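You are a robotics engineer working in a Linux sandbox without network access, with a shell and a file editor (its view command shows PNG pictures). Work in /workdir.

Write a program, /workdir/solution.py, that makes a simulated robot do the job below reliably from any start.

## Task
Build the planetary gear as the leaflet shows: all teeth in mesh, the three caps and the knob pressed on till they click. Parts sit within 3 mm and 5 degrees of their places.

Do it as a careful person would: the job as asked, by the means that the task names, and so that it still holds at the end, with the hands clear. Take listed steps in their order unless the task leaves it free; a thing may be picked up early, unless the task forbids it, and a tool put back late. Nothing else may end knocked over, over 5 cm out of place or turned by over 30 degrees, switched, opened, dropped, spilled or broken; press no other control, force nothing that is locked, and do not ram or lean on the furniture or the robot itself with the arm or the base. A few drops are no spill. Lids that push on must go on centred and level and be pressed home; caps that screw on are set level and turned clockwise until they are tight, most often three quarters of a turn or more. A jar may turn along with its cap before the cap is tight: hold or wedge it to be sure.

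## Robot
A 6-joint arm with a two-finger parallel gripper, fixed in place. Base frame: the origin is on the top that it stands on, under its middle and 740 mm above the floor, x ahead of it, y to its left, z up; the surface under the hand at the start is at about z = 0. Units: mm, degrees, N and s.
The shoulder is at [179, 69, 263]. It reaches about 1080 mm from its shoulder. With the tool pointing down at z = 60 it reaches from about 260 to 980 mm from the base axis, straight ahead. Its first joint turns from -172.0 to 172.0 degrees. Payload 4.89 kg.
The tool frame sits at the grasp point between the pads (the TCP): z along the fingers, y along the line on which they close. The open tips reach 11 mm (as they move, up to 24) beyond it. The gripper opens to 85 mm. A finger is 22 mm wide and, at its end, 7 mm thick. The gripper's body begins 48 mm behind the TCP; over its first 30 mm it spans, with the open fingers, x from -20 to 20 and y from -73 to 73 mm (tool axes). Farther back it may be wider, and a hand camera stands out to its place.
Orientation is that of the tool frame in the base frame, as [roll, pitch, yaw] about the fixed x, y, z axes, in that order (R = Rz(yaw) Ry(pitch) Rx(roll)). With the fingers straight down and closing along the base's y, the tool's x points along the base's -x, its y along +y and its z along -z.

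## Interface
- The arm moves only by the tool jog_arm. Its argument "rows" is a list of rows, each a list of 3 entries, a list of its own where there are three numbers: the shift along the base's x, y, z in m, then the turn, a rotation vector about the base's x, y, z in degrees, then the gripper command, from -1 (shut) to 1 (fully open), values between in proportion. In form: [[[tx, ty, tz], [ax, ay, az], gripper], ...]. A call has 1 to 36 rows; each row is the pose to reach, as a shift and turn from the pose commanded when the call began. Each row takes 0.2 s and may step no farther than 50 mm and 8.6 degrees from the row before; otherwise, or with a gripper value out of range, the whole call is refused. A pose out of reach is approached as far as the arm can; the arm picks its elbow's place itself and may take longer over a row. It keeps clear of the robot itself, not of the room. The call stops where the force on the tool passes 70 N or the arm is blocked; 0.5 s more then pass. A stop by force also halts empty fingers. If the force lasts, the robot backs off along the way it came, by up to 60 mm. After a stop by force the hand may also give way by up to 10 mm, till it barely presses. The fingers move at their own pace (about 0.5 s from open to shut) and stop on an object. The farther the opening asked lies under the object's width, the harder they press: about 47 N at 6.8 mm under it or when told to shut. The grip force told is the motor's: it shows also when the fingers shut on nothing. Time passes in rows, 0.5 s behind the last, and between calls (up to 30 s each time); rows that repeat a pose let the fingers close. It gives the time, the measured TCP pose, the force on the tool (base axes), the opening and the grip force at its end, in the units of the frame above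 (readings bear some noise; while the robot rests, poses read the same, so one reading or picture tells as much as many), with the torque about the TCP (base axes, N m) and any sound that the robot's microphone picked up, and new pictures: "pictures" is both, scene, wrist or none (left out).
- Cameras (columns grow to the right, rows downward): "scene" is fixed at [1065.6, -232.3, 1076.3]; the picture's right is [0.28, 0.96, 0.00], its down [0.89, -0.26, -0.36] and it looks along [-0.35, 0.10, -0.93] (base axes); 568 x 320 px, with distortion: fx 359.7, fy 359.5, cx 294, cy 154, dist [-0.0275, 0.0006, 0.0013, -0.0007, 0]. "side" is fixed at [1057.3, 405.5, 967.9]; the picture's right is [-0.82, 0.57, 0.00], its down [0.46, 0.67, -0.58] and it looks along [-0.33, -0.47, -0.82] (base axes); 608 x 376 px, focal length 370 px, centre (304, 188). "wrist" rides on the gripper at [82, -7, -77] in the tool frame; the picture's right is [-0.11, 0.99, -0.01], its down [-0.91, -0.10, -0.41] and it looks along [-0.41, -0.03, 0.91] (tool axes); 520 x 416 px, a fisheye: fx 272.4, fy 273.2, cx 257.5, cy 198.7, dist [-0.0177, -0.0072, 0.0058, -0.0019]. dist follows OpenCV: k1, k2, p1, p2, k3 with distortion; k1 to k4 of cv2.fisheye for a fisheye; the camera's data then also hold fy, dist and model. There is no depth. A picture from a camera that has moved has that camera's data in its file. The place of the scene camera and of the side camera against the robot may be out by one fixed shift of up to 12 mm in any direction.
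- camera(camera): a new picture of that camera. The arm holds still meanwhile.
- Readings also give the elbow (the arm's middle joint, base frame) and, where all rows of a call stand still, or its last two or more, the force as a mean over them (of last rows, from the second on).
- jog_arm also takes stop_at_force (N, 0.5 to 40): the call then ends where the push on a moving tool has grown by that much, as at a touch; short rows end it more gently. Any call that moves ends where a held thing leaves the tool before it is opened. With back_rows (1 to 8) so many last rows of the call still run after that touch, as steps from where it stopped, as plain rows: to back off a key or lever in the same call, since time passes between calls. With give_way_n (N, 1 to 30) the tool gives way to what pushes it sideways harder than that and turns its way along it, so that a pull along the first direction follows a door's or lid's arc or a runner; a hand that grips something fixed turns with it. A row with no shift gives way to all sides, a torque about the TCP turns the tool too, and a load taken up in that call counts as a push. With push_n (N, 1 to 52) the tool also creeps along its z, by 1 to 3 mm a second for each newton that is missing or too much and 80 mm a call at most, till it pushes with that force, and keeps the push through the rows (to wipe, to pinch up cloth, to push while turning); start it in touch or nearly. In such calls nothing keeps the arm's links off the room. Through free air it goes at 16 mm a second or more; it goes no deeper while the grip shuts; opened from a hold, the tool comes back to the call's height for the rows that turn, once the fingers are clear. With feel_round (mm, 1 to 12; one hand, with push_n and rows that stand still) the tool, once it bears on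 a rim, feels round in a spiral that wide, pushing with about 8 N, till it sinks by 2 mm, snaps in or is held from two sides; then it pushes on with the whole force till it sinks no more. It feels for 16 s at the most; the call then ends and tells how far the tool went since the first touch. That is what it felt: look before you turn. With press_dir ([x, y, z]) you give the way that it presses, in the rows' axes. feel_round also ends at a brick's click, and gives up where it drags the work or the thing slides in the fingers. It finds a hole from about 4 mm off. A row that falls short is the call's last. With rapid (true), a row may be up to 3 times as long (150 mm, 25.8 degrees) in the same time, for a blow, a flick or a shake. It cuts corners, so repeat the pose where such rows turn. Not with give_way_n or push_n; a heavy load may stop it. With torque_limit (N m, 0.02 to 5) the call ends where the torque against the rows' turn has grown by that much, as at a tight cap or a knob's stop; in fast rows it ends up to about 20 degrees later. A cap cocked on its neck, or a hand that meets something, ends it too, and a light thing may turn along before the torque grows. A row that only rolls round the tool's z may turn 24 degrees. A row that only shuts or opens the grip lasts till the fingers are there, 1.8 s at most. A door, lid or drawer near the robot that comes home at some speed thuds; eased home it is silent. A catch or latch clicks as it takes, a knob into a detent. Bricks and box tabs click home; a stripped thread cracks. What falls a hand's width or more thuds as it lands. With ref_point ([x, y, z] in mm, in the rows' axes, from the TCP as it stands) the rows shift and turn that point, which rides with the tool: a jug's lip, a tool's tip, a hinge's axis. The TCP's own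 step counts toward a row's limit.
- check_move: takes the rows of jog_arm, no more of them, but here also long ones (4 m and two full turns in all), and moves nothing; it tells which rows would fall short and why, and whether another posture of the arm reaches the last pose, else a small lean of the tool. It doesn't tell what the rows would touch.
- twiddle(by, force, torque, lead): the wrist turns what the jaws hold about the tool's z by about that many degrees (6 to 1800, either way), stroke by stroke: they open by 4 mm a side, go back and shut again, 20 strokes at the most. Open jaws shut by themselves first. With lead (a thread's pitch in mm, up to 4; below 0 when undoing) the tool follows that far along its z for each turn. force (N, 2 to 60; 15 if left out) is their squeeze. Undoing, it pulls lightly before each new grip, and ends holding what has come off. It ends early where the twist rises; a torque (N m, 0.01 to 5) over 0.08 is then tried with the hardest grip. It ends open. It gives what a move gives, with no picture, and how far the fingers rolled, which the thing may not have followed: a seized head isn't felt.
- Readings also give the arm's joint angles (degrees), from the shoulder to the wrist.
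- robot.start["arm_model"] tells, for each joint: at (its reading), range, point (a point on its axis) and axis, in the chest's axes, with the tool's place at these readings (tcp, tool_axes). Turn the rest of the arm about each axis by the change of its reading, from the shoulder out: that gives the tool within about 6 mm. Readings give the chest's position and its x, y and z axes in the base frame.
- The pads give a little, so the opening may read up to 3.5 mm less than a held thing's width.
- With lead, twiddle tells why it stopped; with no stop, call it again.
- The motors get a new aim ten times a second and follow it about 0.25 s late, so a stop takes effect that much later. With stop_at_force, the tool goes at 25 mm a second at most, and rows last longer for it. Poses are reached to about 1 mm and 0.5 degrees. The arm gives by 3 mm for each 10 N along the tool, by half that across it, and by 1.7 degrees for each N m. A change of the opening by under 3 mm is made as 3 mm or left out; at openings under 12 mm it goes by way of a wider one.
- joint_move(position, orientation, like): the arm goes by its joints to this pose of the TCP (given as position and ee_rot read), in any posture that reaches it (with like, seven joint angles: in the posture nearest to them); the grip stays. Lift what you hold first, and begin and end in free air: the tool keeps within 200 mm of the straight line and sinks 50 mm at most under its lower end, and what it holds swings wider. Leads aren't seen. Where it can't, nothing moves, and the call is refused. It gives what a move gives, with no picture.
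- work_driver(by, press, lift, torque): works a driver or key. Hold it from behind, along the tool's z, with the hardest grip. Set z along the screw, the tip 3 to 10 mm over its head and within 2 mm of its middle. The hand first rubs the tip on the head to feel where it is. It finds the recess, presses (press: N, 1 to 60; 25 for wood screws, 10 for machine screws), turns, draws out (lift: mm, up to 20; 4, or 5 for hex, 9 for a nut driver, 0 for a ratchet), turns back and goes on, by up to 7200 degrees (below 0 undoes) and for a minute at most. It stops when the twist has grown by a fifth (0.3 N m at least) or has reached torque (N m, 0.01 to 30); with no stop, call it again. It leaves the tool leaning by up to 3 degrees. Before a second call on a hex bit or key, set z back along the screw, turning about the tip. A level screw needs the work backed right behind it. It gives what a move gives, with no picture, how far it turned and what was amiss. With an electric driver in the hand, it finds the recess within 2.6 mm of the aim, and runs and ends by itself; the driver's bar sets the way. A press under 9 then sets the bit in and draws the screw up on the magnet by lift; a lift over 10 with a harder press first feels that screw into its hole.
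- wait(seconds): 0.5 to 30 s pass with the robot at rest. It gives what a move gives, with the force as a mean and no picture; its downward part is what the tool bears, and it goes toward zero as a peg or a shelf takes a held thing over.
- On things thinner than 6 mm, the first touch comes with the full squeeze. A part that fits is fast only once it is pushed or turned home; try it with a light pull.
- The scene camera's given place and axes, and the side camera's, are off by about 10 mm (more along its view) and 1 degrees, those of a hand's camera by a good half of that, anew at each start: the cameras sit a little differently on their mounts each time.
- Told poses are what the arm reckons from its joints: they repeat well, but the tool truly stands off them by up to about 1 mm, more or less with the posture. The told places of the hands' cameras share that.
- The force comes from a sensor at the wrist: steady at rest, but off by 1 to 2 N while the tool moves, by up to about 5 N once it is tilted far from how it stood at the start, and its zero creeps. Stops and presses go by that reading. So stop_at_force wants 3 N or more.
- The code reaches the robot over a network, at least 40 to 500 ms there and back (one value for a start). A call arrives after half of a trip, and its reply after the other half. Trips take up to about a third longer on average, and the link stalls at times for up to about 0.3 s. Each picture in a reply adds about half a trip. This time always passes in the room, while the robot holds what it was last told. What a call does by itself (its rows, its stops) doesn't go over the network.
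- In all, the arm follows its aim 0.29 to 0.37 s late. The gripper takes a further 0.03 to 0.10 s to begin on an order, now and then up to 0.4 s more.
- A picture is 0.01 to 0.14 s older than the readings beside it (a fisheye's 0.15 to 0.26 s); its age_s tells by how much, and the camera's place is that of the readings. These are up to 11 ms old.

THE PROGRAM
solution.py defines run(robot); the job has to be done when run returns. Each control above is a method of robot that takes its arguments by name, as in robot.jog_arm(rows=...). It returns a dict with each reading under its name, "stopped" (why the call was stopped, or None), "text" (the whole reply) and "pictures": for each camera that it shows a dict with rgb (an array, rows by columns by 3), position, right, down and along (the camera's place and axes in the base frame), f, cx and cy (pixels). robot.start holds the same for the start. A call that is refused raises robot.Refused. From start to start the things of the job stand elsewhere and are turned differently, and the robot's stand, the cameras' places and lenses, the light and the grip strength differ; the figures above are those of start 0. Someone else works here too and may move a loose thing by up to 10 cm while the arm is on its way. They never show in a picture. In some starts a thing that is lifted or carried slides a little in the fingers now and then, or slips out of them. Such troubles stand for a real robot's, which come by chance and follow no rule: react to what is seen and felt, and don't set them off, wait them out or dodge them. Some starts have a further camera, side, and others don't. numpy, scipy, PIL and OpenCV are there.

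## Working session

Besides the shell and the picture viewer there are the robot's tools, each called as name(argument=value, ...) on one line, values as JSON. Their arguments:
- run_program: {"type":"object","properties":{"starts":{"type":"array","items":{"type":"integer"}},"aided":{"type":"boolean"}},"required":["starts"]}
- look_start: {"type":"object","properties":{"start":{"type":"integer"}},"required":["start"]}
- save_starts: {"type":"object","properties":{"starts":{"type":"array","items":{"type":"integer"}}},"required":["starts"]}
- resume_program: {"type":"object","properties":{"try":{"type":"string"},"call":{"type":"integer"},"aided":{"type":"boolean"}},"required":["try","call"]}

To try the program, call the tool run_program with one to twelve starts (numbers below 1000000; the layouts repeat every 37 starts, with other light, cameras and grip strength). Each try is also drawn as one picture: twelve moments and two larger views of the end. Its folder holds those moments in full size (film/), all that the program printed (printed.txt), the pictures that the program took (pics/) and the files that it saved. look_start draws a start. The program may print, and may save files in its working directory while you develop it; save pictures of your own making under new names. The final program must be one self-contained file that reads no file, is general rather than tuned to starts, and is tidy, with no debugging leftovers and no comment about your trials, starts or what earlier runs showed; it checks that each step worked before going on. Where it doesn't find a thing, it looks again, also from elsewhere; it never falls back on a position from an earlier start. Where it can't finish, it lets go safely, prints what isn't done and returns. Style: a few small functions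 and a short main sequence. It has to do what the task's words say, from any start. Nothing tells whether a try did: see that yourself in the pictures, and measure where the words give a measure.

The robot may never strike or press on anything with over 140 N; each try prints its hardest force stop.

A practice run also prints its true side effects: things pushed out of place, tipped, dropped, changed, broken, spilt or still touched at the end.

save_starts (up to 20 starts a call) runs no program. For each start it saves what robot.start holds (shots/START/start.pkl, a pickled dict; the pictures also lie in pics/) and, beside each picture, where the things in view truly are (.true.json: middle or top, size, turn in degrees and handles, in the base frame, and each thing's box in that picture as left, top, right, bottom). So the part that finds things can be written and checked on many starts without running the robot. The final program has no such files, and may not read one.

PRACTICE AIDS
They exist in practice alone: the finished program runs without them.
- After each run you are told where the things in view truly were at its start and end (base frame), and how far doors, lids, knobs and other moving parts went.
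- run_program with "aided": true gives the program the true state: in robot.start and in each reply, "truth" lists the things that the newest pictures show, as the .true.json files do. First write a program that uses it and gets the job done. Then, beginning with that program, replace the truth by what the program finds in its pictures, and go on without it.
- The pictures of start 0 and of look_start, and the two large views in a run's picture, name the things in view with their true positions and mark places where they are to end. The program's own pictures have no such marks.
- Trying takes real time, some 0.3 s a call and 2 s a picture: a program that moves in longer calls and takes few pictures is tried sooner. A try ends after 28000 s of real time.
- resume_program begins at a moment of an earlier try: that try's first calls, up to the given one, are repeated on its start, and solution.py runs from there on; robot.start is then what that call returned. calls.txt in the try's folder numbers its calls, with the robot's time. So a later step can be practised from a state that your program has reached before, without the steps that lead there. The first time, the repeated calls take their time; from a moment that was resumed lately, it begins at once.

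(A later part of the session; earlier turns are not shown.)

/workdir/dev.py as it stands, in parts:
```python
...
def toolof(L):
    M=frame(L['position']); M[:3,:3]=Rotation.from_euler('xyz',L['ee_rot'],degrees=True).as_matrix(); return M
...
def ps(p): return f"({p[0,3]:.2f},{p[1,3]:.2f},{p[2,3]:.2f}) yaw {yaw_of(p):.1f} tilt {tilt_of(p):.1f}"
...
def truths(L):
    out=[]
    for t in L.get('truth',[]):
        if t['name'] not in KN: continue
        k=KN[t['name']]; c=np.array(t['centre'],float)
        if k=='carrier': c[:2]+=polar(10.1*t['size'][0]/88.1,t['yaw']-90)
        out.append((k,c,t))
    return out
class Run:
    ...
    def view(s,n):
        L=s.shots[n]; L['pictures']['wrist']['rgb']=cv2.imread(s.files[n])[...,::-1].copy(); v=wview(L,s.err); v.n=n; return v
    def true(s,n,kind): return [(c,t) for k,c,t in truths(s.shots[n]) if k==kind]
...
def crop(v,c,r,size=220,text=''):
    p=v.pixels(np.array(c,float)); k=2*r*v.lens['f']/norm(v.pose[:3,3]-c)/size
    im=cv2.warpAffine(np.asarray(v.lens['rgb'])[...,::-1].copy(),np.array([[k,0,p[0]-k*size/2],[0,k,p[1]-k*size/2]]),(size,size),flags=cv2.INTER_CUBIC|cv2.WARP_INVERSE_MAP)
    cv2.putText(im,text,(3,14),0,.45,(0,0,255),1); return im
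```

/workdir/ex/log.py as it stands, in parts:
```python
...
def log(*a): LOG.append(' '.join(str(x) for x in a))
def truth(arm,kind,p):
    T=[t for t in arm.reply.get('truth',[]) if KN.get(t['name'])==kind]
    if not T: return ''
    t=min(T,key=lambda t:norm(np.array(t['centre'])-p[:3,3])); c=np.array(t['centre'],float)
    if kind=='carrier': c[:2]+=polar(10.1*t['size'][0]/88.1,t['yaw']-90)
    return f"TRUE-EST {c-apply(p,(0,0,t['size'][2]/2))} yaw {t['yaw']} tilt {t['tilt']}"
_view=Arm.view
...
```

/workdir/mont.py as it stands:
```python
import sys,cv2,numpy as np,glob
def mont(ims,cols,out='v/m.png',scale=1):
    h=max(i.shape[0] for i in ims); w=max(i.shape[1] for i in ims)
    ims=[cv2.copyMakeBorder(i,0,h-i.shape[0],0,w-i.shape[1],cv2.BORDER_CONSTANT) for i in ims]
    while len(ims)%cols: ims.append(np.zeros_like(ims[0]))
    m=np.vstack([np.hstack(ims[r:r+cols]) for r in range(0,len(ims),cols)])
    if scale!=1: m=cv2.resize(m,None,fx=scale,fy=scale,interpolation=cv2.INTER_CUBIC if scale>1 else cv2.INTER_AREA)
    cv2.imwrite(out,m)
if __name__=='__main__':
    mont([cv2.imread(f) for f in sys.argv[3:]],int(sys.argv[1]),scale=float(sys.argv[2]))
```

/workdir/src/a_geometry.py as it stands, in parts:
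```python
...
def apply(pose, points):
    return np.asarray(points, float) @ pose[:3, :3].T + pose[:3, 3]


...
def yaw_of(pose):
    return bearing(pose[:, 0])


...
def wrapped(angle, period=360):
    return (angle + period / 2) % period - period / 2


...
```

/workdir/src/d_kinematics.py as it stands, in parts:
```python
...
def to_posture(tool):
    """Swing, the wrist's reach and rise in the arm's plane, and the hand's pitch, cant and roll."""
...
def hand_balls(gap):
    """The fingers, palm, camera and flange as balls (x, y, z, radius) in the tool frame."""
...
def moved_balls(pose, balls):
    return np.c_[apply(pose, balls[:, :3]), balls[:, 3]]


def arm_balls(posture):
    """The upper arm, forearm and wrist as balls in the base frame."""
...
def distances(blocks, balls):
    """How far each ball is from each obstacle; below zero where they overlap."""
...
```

```bash
cd /workdir && for d in 0 1 2 3 4 6 8 9 10 11 15 21; do echo "== $d"; grep "HARNESS\|any way\|  ends\|aside" runs/018_start$d/log.txt | grep -v "ends \[[0-9]*\] \[\(1\.\|0.9\)" | sed -e 's/stopped in row.*tool got//; s/TRUE-EST/T/; s/\.[0-9][0-9],/,/g; s/\.[0-9][0-9])/)/g; s/ yaw [-0-9.]*//; s/  */ /g' | awk '{k=$4 $1; if ($1!="any" || !(k in s)) print; s[k]=1}' | head -16 | cut -c1-120; done
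```

```text
== 0
HARNESS drop ring (649,-64,74) tilt 0.2 from plate 0
 any way 19 (639,-65,14) tilt 2.6 0.35 T [-0.5 -0.1 0.37] yaw -145.0 tilt 3
HARNESS drop cap (591,-118,71) tilt 2.3 from plate 79
 any way 77 (516,-227,7) tilt 90.1 0.47 T [-1.34 -0.26 -0.05] yaw 115.0 tilt 90
 ends [78, 79] [0.86 0.19 0.8 ]
 aside [-1.6 -0.9 -0.8] 26.40637447915372
HARNESS drop knob (625,-36,102) tilt 0.2 from plate 37
 any way 101 (642,-13,29) tilt 81.1 0.35 T [-0.03 0.84 1.23] yaw -38.0 tilt 80
 any way 112 (631,-34,42) tilt 63.6 0.13 T [ -0.1 3.25 -14.31] yaw -38.0 tilt 80
 any way 116 (642,-13,30) tilt 80.7 0.32 T [0.1 0.93 0.92] yaw -38.0 tilt 80
 any way 138 (633,-36,39) tilt 62.9 0.13 T [ -2.73 5.61 -11.76] yaw -38.0 tilt 80
== 1
HARNESS drop cap (711,179,66) tilt 1.0 from plate 36
 any way 53 (604,93,0) tilt 88.3 0.45 T [-0.54 -0.28 0.15] yaw 140.0 tilt 90
 ends [54, 55] [0.81 0.23 0.8 ]
 aside [-2.3 -1.9 0.2] 0.8098692096845842
HARNESS drop knob (836,305,84) tilt 5.0 from plate 149
 any way 77 (817,367,-17) tilt 0.5 0.43 
== 2
HARNESS drop planet (357,-277,46) tilt 0.3 from plate 166
HARNESS drop carrier (465,-156,74) tilt 0.5 from plate 84
 any way 48 (458,-136,5) tilt 0.5 0.6 T [-0.02 0.45 -0.02] yaw -89.0 tilt 0
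HARNESS drop cap (435,-255,97) tilt 1.1 from plate 86
 any way 84 (418,-274,12) tilt 89.3 0.47 T [-0.96 0.13 0.13] yaw -39.0 tilt 90
 ends [85, 86] [0.36 0.94 0.8 ]
 aside [-0.6 0.1 0.3] 3.414612698171465
HARNESS drop knob (515,-224,98) tilt 0.2 from plate 0
 any way 104 (548,-259,14) tilt 31.2 0.39 T [-0.24 -0.33 -0.22] yaw -150.0 tilt 32
== 3
HARNESS drop planet (416,-353,70) tilt 0.3 from plate 140
HARNESS drop sun (541,-290,100) tilt 0.1 from plate 0
HARNESS drop cap (640,-150,71) tilt 0.3 from plate 171
== 4
HARNESS drop ring (655,-174,103) tilt 0.2 from plate 0
 any way 19 (655,-159,15) tilt 2.9 0.36 T [0.38 0.31 0.68] yaw 17.0 tilt 3
HARNESS drop sun (686,-194,103) tilt 0.2 from plate 37
 any way 51 (1016,-157,23) tilt 106.5 0.26 T [0.6 0.1 0.8] yaw 121.0 tilt 106
 aside [ 0.4 -0.9 2.1] 10.575818251578191
HARNESS drop carrier (653,-136,103) tilt 0.4 from plate 38
 any way 74 (651,-118,44) tilt 162.6 0.6 T [-0.37 -0.25 0.15] yaw 81.0 tilt 17
HARNESS drop cap (600,-241,99) tilt 4.4 from plate 87
HARNESS drop knob (670,-141,103) tilt 0.1 from plate 36
 any way 110 (629,-144,28) tilt 27.9 0.21 T [-1.65 2.9 0.12] yaw 96.0 tilt 180
 any way 122 (628,-139,19) tilt 10.8 0.27 T [-0.08 1.07 8.61] yaw 95.0 tilt 180
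 any way 131 (687,-158,21) tilt 44.9 0.23 T [ 2.06 -1.69 3.23] yaw -149.0 tilt 58
 any way 144 (687,-164,36) tilt 57.3 0.16 T [-0.28 4.33 -9.74] yaw -149.0 tilt 58
 any way 154 (690,-157,28) tilt 59.7 0.34 T [-0.52 0.3 -0.55] yaw -149.0 tilt 58
== 6
HARNESS drop ring (258,686,98) tilt 0.5 from plate 113
 any way 18 (281,707,3) tilt 6.8 0.37 T [ 0.25 -0.6 0.76] yaw -55.0 tilt 7
HARNESS drop cap (222,729,99) tilt 0.1 from plate 148
 any way 71 (228,729,2) tilt 90.0 0.5 T [ 0.08 -0.17 0.47] yaw 86.0 tilt 90
 ends [72, 73] [0.19 1.01 0.8 ]
 aside [-0.5 0.3 5.2] 2.5321167145986765
HARNESS drop knob (214,581,98) tilt 0.3 from plate 0
 any way 90 (272,495,38) tilt 153.5 0.34 T [ 0.89 -1.05 1.23] yaw -135.0 tilt 154
 any way 97 (272,498,39) tilt 150.7 0.34 T [ 0.66 -0.45 0.9 ] yaw -138.0 tilt 150
 aside [0.8 2.7 2.1] 62.29954687409863
== 8
HARNESS drop sun (769,194,95) tilt 0.4 from plate 38
 any way 41 (788,219,25) tilt 89.8 0.26 T [-0.01 -0.3 0.04] yaw -18.0 tilt 90
 aside [-0.5 -1.6 1.1] 1.6961146364660364
HARNESS drop cap (798,64,96) tilt 0.3 from plate 169
HARNESS drop cap (765,186,66) tilt 0.0 from plate 43
 any way 89 (820,647,7) tilt 95.9 0.14 T [-115.16 -429.29 44.55] yaw 137.0 tilt 0
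 any way 96 (745,125,12) tilt 97.0 0.26 T [36.82 43.95 15.28] yaw -131.0 tilt 87
 any way 116 (754,324,10) tilt 88.1 0.27 T [ -51.9 -107.06 40.21] yaw 137.0 tilt 0
 any way 137 (739,109,8) tilt 96.1 0.28 T [42.72 59.76 18.99] yaw -131.0 tilt 87
 any way 156 (755,324,11) tilt 88.6 0.26 T [ -52.25 -106.7 39.51] yaw 137.0 tilt 0
== 9
HARNESS drop cap (823,250,99) tilt 4.6 from plate 78
 any way 48 (911,285,2) tilt 88.4 0.5 T [ 0.25 -0.64 -0.01] yaw 120.0 tilt 90
 ends [49, 50] [0.92 0.21 0.8 ]
 aside [-1.2 1.1 3.2] 33.18608662171822
HARNESS drop cap (812,227,66) tilt 3.3 from plate 66
 any way 84 (781,235,8) tilt 1.8 0.37 T [-0.46 0.1 -1.06] yaw -106.0 tilt 180
 ends [81] [0.38 0.8 ]
 aside [-1.1 1.6 2.7] 93.08919345105699
 any way 91 (659,-66,2) tilt 87.9 0.52 T [ 0.39 0.23 -0.19] yaw -24.0 tilt 90
 ends [92, 93] [1.08 0.16 0.8 ]
 ends [101, 102] [0.96 0.29 0.8 ]
 aside [-1.4 0.6 0.9] 0.8794079248778524
HARNESS drop knob (816,268,96) tilt 0.4 from plate 77
 any way 119 (889,304,-14) tilt 3.6 0.45 T [ 0.07 -0.26 9.79] yaw 56.0 tilt 180
== 10
HARNESS drop planet (737,10,98) tilt 0.3 from plate 86
 any way 28 (743,13,15) tilt 21.7 0.38 T [-0.31 -0.1 -0.77] yaw -167.0 tilt 22
HARNESS drop cap (649,-88,67) tilt 0.1 from plate 48
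 any way 72 (500,31,0) tilt 83.6 0.2 T [125.17 -75.59 50.7 ] yaw -163.0 tilt 0
 any way 79 (502,48,1) tilt 83.1 0.22 T [123.53 -92.69 49.62] yaw -163.0 tilt 0
 any way 87 (651,-97,5) tilt 6.3 0.33 T [0.02 0.21 0.35] yaw -51.0 tilt 0
 any way 107 (499,30,-0) tilt 81.5 0.18 T [126.35 -74.74 51.56] yaw -163.0 tilt 0
 any way 114 (674,-146,13) tilt 90.6 0.32 T [-23.43 40.16 0.93] yaw -51.0 tilt 0
 ends [115, 116] [0.52 1.14 0.8 ]
== 11
HARNESS drop planet (559,-249,67) tilt 0.2 from plate 41
HARNESS drop planet (476,-239,68) tilt 0.3 from plate 85
HARNESS drop planet (520,-158,58) tilt 0.1 from plate 61
 any way 51 (520,-154,19) tilt 0.4 0.33 T [-0.94 0.04 -0.76] yaw -80.0 tilt 0
HARNESS drop cap (679,-229,67) tilt 2.2 from plate 126
 any way 97 (661,-285,12) tilt 89.1 0.37 T [-1.84 0.48 -0.66] yaw 31.0 tilt 90
 ends [98, 99] [0.26 0.89 0.8 ]
 aside [-0.4 -1.9 -0.3] 2.7567333522354573
== 15
HARNESS drop ring (741,147,100) tilt 0.4 from plate 153
 any way 18 (738,135,3) tilt 6.1 0.37 T [ 0.24 -0.39 0.11] yaw -165.0 tilt 6
HARNESS drop planet (768,403,74) tilt 12.1 from plate 110
HARNESS drop cap (723,171,69) tilt 0.8 from plate 129
 any way 66 (756,78,3) tilt 89.6 0.48 T [-0.23 -0.15 -0.02] yaw 81.0 tilt 90
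 ends [67, 68] [0.98 0.12 0.8 ]
 aside [ 0.3 -0.1 2.7] 2.4555910943201287
HARNESS drop cap (728,151,99) tilt 0.9 from plate 148
HARNESS drop knob (731,300,95) tilt 0.2 from plate 0
 any way 99 (795,287,46) tilt 179.8 0.41 T [0.42 0.25 1.17] yaw 178.0 tilt 180
 aside [ 0.3 -0.3 2.5] 100.29747357963666
 any way 106 (702,-67,5) tilt 46.7 0.35 T [ 0.01 -0.48 -0.06] yaw 95.0 tilt 48
 aside [-0.4 0.1 1.4] 1.2995103600973335
== 21
HARNESS drop ring (689,192,96) tilt 0.3 from plate 83
 any way 19 (702,192,9) tilt 5.0 0.39 T [ 0.13 -0.63 1.07] yaw 128.0 tilt 5
HARNESS drop sun (667,294,64) tilt 0.4 from plate 35
 any way 48 (672,314,22) tilt 88.2 0.28 T [0.05 0.23 0.48] yaw -61.0 tilt 89
 any way 57 (672,314,23) tilt 88.4 0.27 T [0.2 0.18 0.04] yaw -61.0 tilt 89
 any way 73 (672,313,22) tilt 89.0 0.29 T [-0.07 0.21 0.46] yaw -61.0 tilt 89
```

```bash
cd /workdir && cat > t21.py <<'E'
from dev import *
ims=[]
for a in sys.argv[2:]:
  name,n=a.split(':'); R=Run(name)
  e=[e for e in R.rec if e[0]=='any' and e[2][-1]==int(n)][0]
  for k in e[2]:
    v=R.view(k); c=min((c for j in e[2] for c,t in R.true(j,e[1]) if t['tilt'] or c[2]<R.level+40),key=lambda c:norm(c[:2]-e[3][0]),default=e[4][:3,3])
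    ims.append(crop(v,c,float(sys.argv[1]),250,f'{name[4:]} {k}'))
mont(ims,4)
E
python3 t21.py 62 018_start0:101 018_start2:104 018_start4:110 018_start9:119 018_start21:48 && cp v/m.png v/m1.png; python3 t21.py 40 018_start8:96 018_start10:87 018_start9:84
```

```text
(no output)
```

View /workdir/v/m1.png

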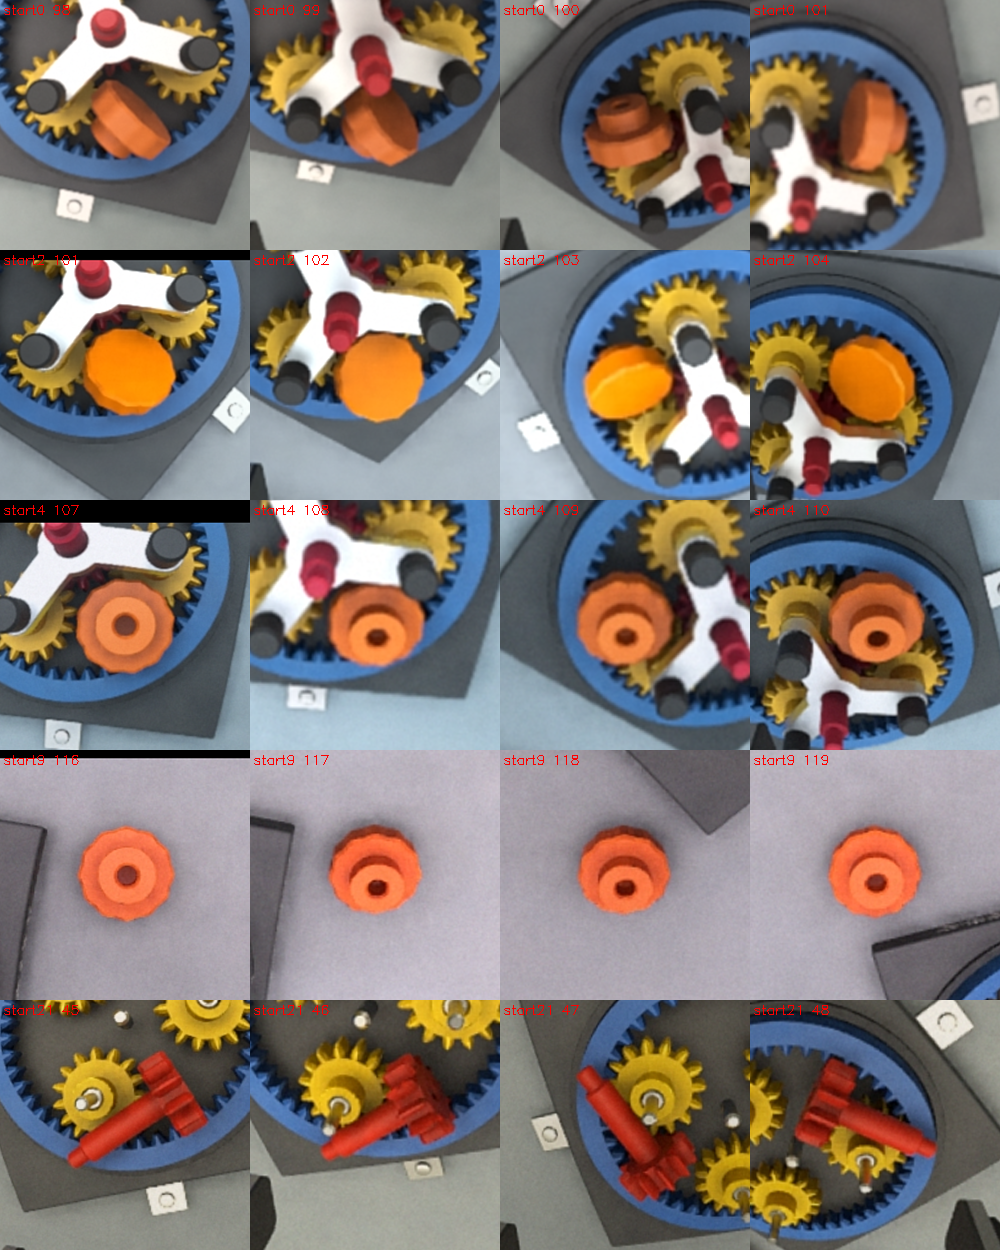

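View /workdir/v/m.png

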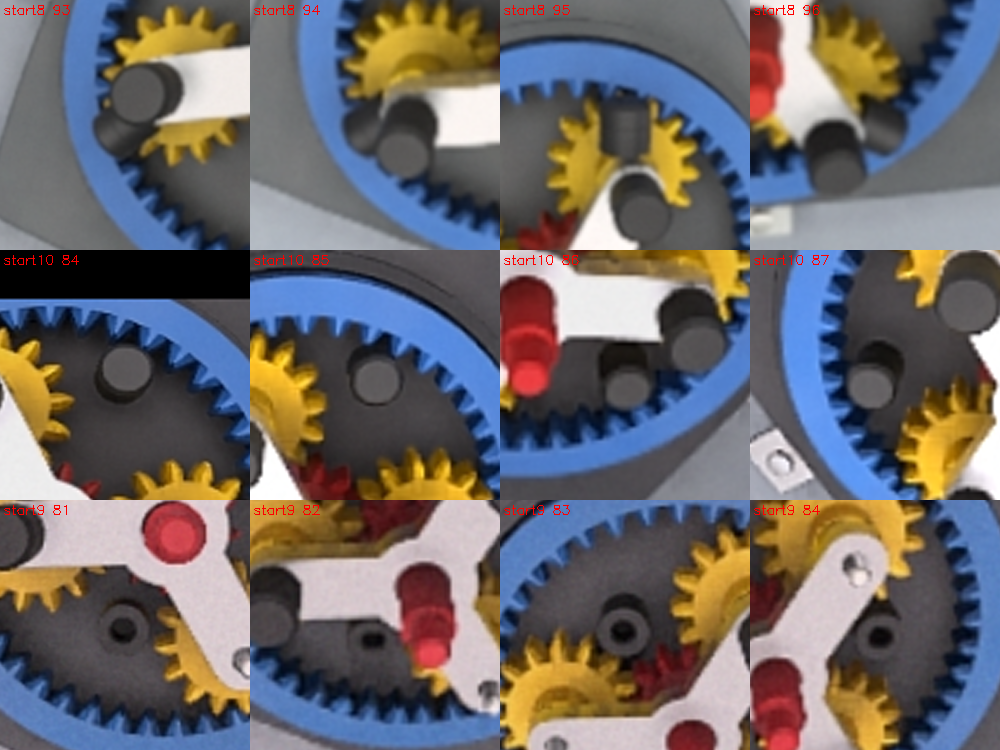

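```bash
cd /workdir && cat > t22.py <<'E'
from dev import *
for name in sorted(glob.glob('runs/017_*')+glob.glob('runs/018_*')):
    R=Run(name[5:]); last=None; out=[]
    for n,L in enumerate(R.shots):
        for k,c,t in truths(L):
            if k=='leaflet':
                s=(*t['centre'][:2],t['yaw'])
                if s!=last: out.append((n,s)); last=s
                T=t
    l=[x for x in open(name+'/log.txt') if x.startswith('leaflet')]
    w=float(l[-1].split()[-2]); TW=T['size'][0]
    c=apply(inv(R.leaflet),(*out[0][1][:2],0))
    print(name[5:],'foot err %.1f side %.1f yaw %.1f w %.1f'%(c[0]-T['size'][1]/2,c[1],wrapped(out[0][1][2]+90-yaw_of(R.leaflet)),TW-w),out if len(out)>1 else '')
E
python3 t22.py
```

```text
017_start1 foot err 0.3 side -0.9 yaw 0.1 w 3.3 
017_start18 foot err -0.3 side 9.0 yaw 0.4 w 5.4 
017_start22 foot err 0.2 side -0.2 yaw 0.1 w 4.2 
017_start28 foot err 3.1 side 2.3 yaw -0.2 w -1.8 
017_start5 foot err 1.1 side -1.0 yaw -0.8 w 4.1 [(0, (607.0, -513.0, -175.0)), (42, (607.0, -516.0, -175.0))]
017_start7 foot err 1.8 side 0.6 yaw -0.3 w 1.8 
018_start0 foot err 0.8 side 0.8 yaw -0.7 w 2.7 
018_start1 foot err 1.0 side -0.7 yaw 0.1 w 2.2 [(0, (461.0, 272.0, 83.0)), (79, (462.0, 272.0, 83.0))]
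018_start10 foot err 0.9 side 0.7 yaw -0.4 w 2.7 [(0, (398.0, -22.0, 84.0)), (89, (396.0, -22.0, 84.0))]
018_start11 foot err 0.5 side -0.3 yaw 0.3 w 2.1 
018_start15 foot err -0.5 side 0.2 yaw 0.0 w 4.7 [(0, (445.0, 171.0, 88.0)), (94, (444.0, 172.0, 89.0))]
018_start2 foot err -0.9 side -2.3 yaw -0.3 w 5.1 
018_start21 foot err -0.5 side -0.6 yaw 0.2 w 4.1 
018_start3 foot err 0.5 side -1.9 yaw -0.1 w 4.7 
018_start4 foot err 1.5 side 0.8 yaw -1.0 w 2.2 
018_start6 foot err 1.2 side -1.2 yaw -0.1 w 3.7 
018_start8 foot err 2.6 side 0.5 yaw -0.5 w -6.5 
018_start9 foot err 1.6 side 2.2 yaw -0.2 w 1.1 [(0, (470.0, 256.0, 85.0)), (51, (470.0, 257.0, 85.0)), (52, (470.0, 256.0, 85.0)), (114, (469.0, 257.0, 85.0))]
```

```bash
cd /workdir && cat > t23.py <<'E'
from dev import *
import re
for name,n1 in (('017_start5',42),('018_start10',89),('018_start15',94),('018_start9',51),('018_start9',114),('018_start1',79)):
    R=Run(name); n0=max(n for n in range(n1) if any(k=='leaflet' for k,c,t in truths(R.shots[n])))
    t0,t1=R.shots[n0]['t'],R.shots[n1]['t']; out=[]
    for l in open(R.d+'/moves.txt'):
        m=re.match(r'(\d+) t ([\d.]+) (\[.*?\]) (\[.*?\]) F (\[.*?\]) gap ([\d.]+)',l); t=float(m[2])
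        if t0<=t<=t1:
            T=toolof(dict(position=eval(m[3]),ee_rot=eval(m[4]))); H=hand_balls(float(m[6]))
            B=np.vstack([moved_balls(T,H),arm_balls(to_posture(T))]); d=distances([R.fixtures['face']],B)[0]
            out.append((round(d.min(),1),int(d.argmin())-len(H),t,m[5],to_posture(T).round()))
    print(name,n0,n1,len(H))
    for o in sorted(out,key=lambda o:o[0])[:2]: print('   ',*o)
E
python3 t23.py; head -c 600 runs/018_start10/calls.txt
```

```text
017_start5 41 42 25
    9.0 -25 302.8 [0.2, 0.4, 1.4] [-50. 614.  11. -12.  10.  37.]
    9.1 -25 304.3 [0.4, 0.4, 2.3] [-50. 615.  11. -13.  10.  37.]
018_start10 88 89 25
    0.2 33 658.0 [1.5, 2.6, 0.0] [-34. 414. -27.   8.  29. 101.]
    0.5 33 659.5 [1.2, 3.2, 1.2] [-35. 414. -26.   8.  29. 101.]
018_start15 89 94 25
    13.3 14 720.3 [0.1, -0.5, 0.8] [ 22. 787. -77.  32.   7. 168.]
    13.8 14 718.0 [-0.1, -0.4, 1.7] [ 22. 787. -77.  32.   7. 168.]
018_start9 50 51 25
    25.9 14 352.8 [-0.3, -1.3, -0.5] [ 10. 798.  28.  -0.  -0. -20.]
    25.9 14 354.0 [0.1, -1.1, 0.0] [ 10. 797.  28.  -0.  -0. -20.]
018_start9 111 114 25
    21.4 14 823.0 [-0.6, 0.0, 1.1] [ 11. 787. -21.  13.   9. 145.]
    23.1 14 824.5 [-0.3, 0.0, 1.7] [ 11. 785. -21.  13.   9. 145.]
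018_start1 69 79 25
    11.1 16 654.0 [-1.3, -1.3, -0.8] [  25.  767. -116.   40.    1.   -2.]
    11.9 16 656.2 [-1.5, -1.8, 2.2] [  25.  766. -116.   40.    1.   -2.]
1 2.1 s jog_arm
2 2.3 s camera
3 2.4 s camera
4 3.8 s jog_arm
5 4.1 s check_move
6 5.9 s jog_arm
7 7.2 s jog_arm
8 21.4 s check_move
9 23.2 s jog_arm
10 24.5 s jog_arm
11 24.8 s check_move
12 26.1 s jog_arm
13 27.5 s jog_arm
14 27.7 s check_move
15 31.3 s jog_arm
16 32.6 s jog_arm
17 32.9 s check_move
18 37.7 s jog_arm
19 41.6 s jog_arm
20 42.9 s jog_arm
21 43.2 s check_move
22 44.9 s jog_arm
23 46.3 s jog_arm
24 48.2 s check_move
25 50.7 s jog_arm
26 52.1 s jog_arm
27 53.5 s check_move
28 56.9 s jog_arm
29 58.2 s jog_arm
30 59.3 s check_move
31 63.5 s jog_arm
32 64.8 s jog_arm
33 65.8 s check
```

```bash
cd /workdir && grep -n "part.* 41 \|hold 42" runs/017_start5/log.txt | cut -c1-200; awk '$3>297 && $3<309' runs/017_start5/moves.txt | cut -c1-150; python3 - <<'E'
from dev import *
R=Run('017_start5')
mont([cv2.imread(R.files[n]) for n in (41,42)],2)
E
```

```text
91:  part cap 40 41 (618.11,-388.63,-9.97) yaw 1.7 tilt 0.0 0.64 0.62 TRUE-EST [-0.11 -0.37 -0.03] yaw -21.0 tilt 0
176 t 298.2 [617.6, -392.3, 44.0] [180.0, -16.0, 89.8] F [0.2, 0.5, 0.2] gap 40.0 0.0   
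177 t 299.5 [617.8, -392.4, 43.7] [-179.9, -16.0, 89.8] F [0.5, 0.5, -0.2] gap 40.0 0.1   PIC41
178 t 301.1 [617.9, -392.4, 43.7] [-179.9, -16.0, 91.9] F [0.5, -0.1, 0.0] gap 26.8 0.2   
179 t 302.8 [618.1, -393.2, 19.7] [180.0, -15.7, 92.0] F [0.2, 0.4, 1.4] gap 26.8 0.0   
180 t 304.3 [618.2, -393.4, 19.4] [180.0, -16.0, 92.0] F [0.4, 0.4, 2.3] gap 15.6 27.8   
181 t 305.4 [617.6, -393.0, 43.5] [180.0, -16.2, 92.0] F [0.5, -0.3, -0.3] gap 15.6 27.8   
182 t 306.8 [617.7, -393.0, 43.4] [180.0, -16.2, 92.0] F [0.5, -0.1, -0.4] gap 15.6 27.0   PIC42
184 t 308.5 [586.6, -279.6, 87.7] [-179.9, -16.0, 95.7] F [0.7, -0.6, -0.6] gap 15.6 28.2   
```

View /workdir/v/m.png

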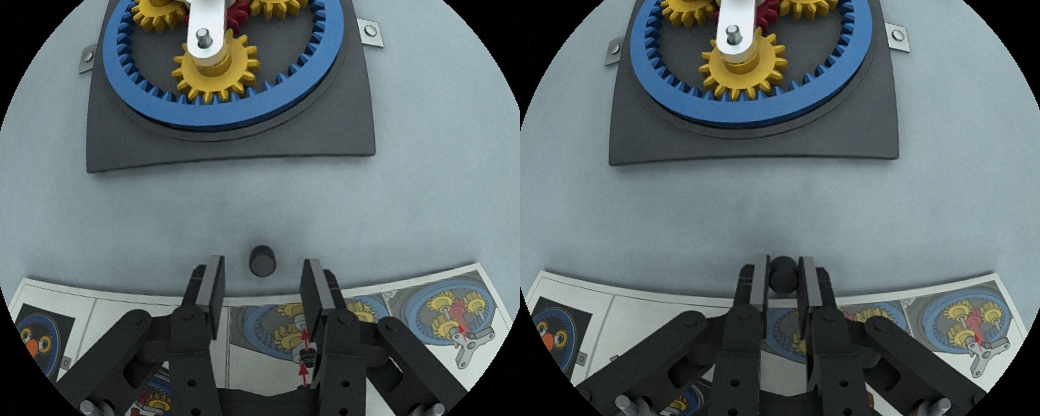

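```bash
cd /workdir && python3 - <<'E'
from dev import *
R=Run('017_start5')
T=toolof(dict(position=[618.2,-393.4,19.4],ee_rot=[180,-16,92])); H=hand_balls(16)
print(distances([R.fixtures['face']],moved_balls(T,H))[0].round()); print(distances([R.fixtures['face']],arm_balls(to_posture(T)))[0].round()); print(T[:3,2], ps(R.leaflet))
print([t for k,c,t in truths(R.shots[41]) if k=='leaflet'],[t for k,c,t in truths(R.shots[42]) if k=='leaflet'])
E
ls runs/017_start5/film; python3 -c "
import cv2
from mont import mont
a=cv2.imread('start0/pics/000_side.png'); b=cv2.imread('start0/pics/000_scene.png'); mont([a,b],2,scale=1.3)"
```

```text
[ 9. 17. 25. 12. 13. 23. 25. 14. 15. 19. 11. 18. 26. 13. 15. 25. 26. 17. 20. 22. 99. 77. 10. 16. 23.]
[539. 532. 526. 520. 514. 508. 503. 497. 492. 487. 482. 477. 472. 467. 454. 439. 424. 411. 400. 411. 383. 354. 326. 299. 271. 245. 218. 193. 167. 141. 115.  89.  64.
  48.  89. 110.  30.]
[-0.01  0.28 -0.96] (598.09,-414.35,-9.72) yaw -84.2 tilt 0.0
[{'name': 'gear leaflet', 'centre': [607.0, -513.0, 125.0], 'size': [427.0, 196.0, 270.0], 'yaw': -175.0, 'tilt': 0, 'foot_top_z': [-10.0, 260.0]}] [{'name': 'gear leaflet', 'centre': [607.0, -516.0, 125.0], 'size': [427.0, 196.0, 270.0], 'yaw': -175.0, 'tilt': 0, 'foot_top_z': [-10.0, 260.0]}]
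00_0s.png
01_30s.png
02_54s.png
03_78s.png
04_102s.png
05_134s.png
06_164s.png
07_208s.png
08_258s.png
09_323s.png
10_401s.png
11_468s.png
```

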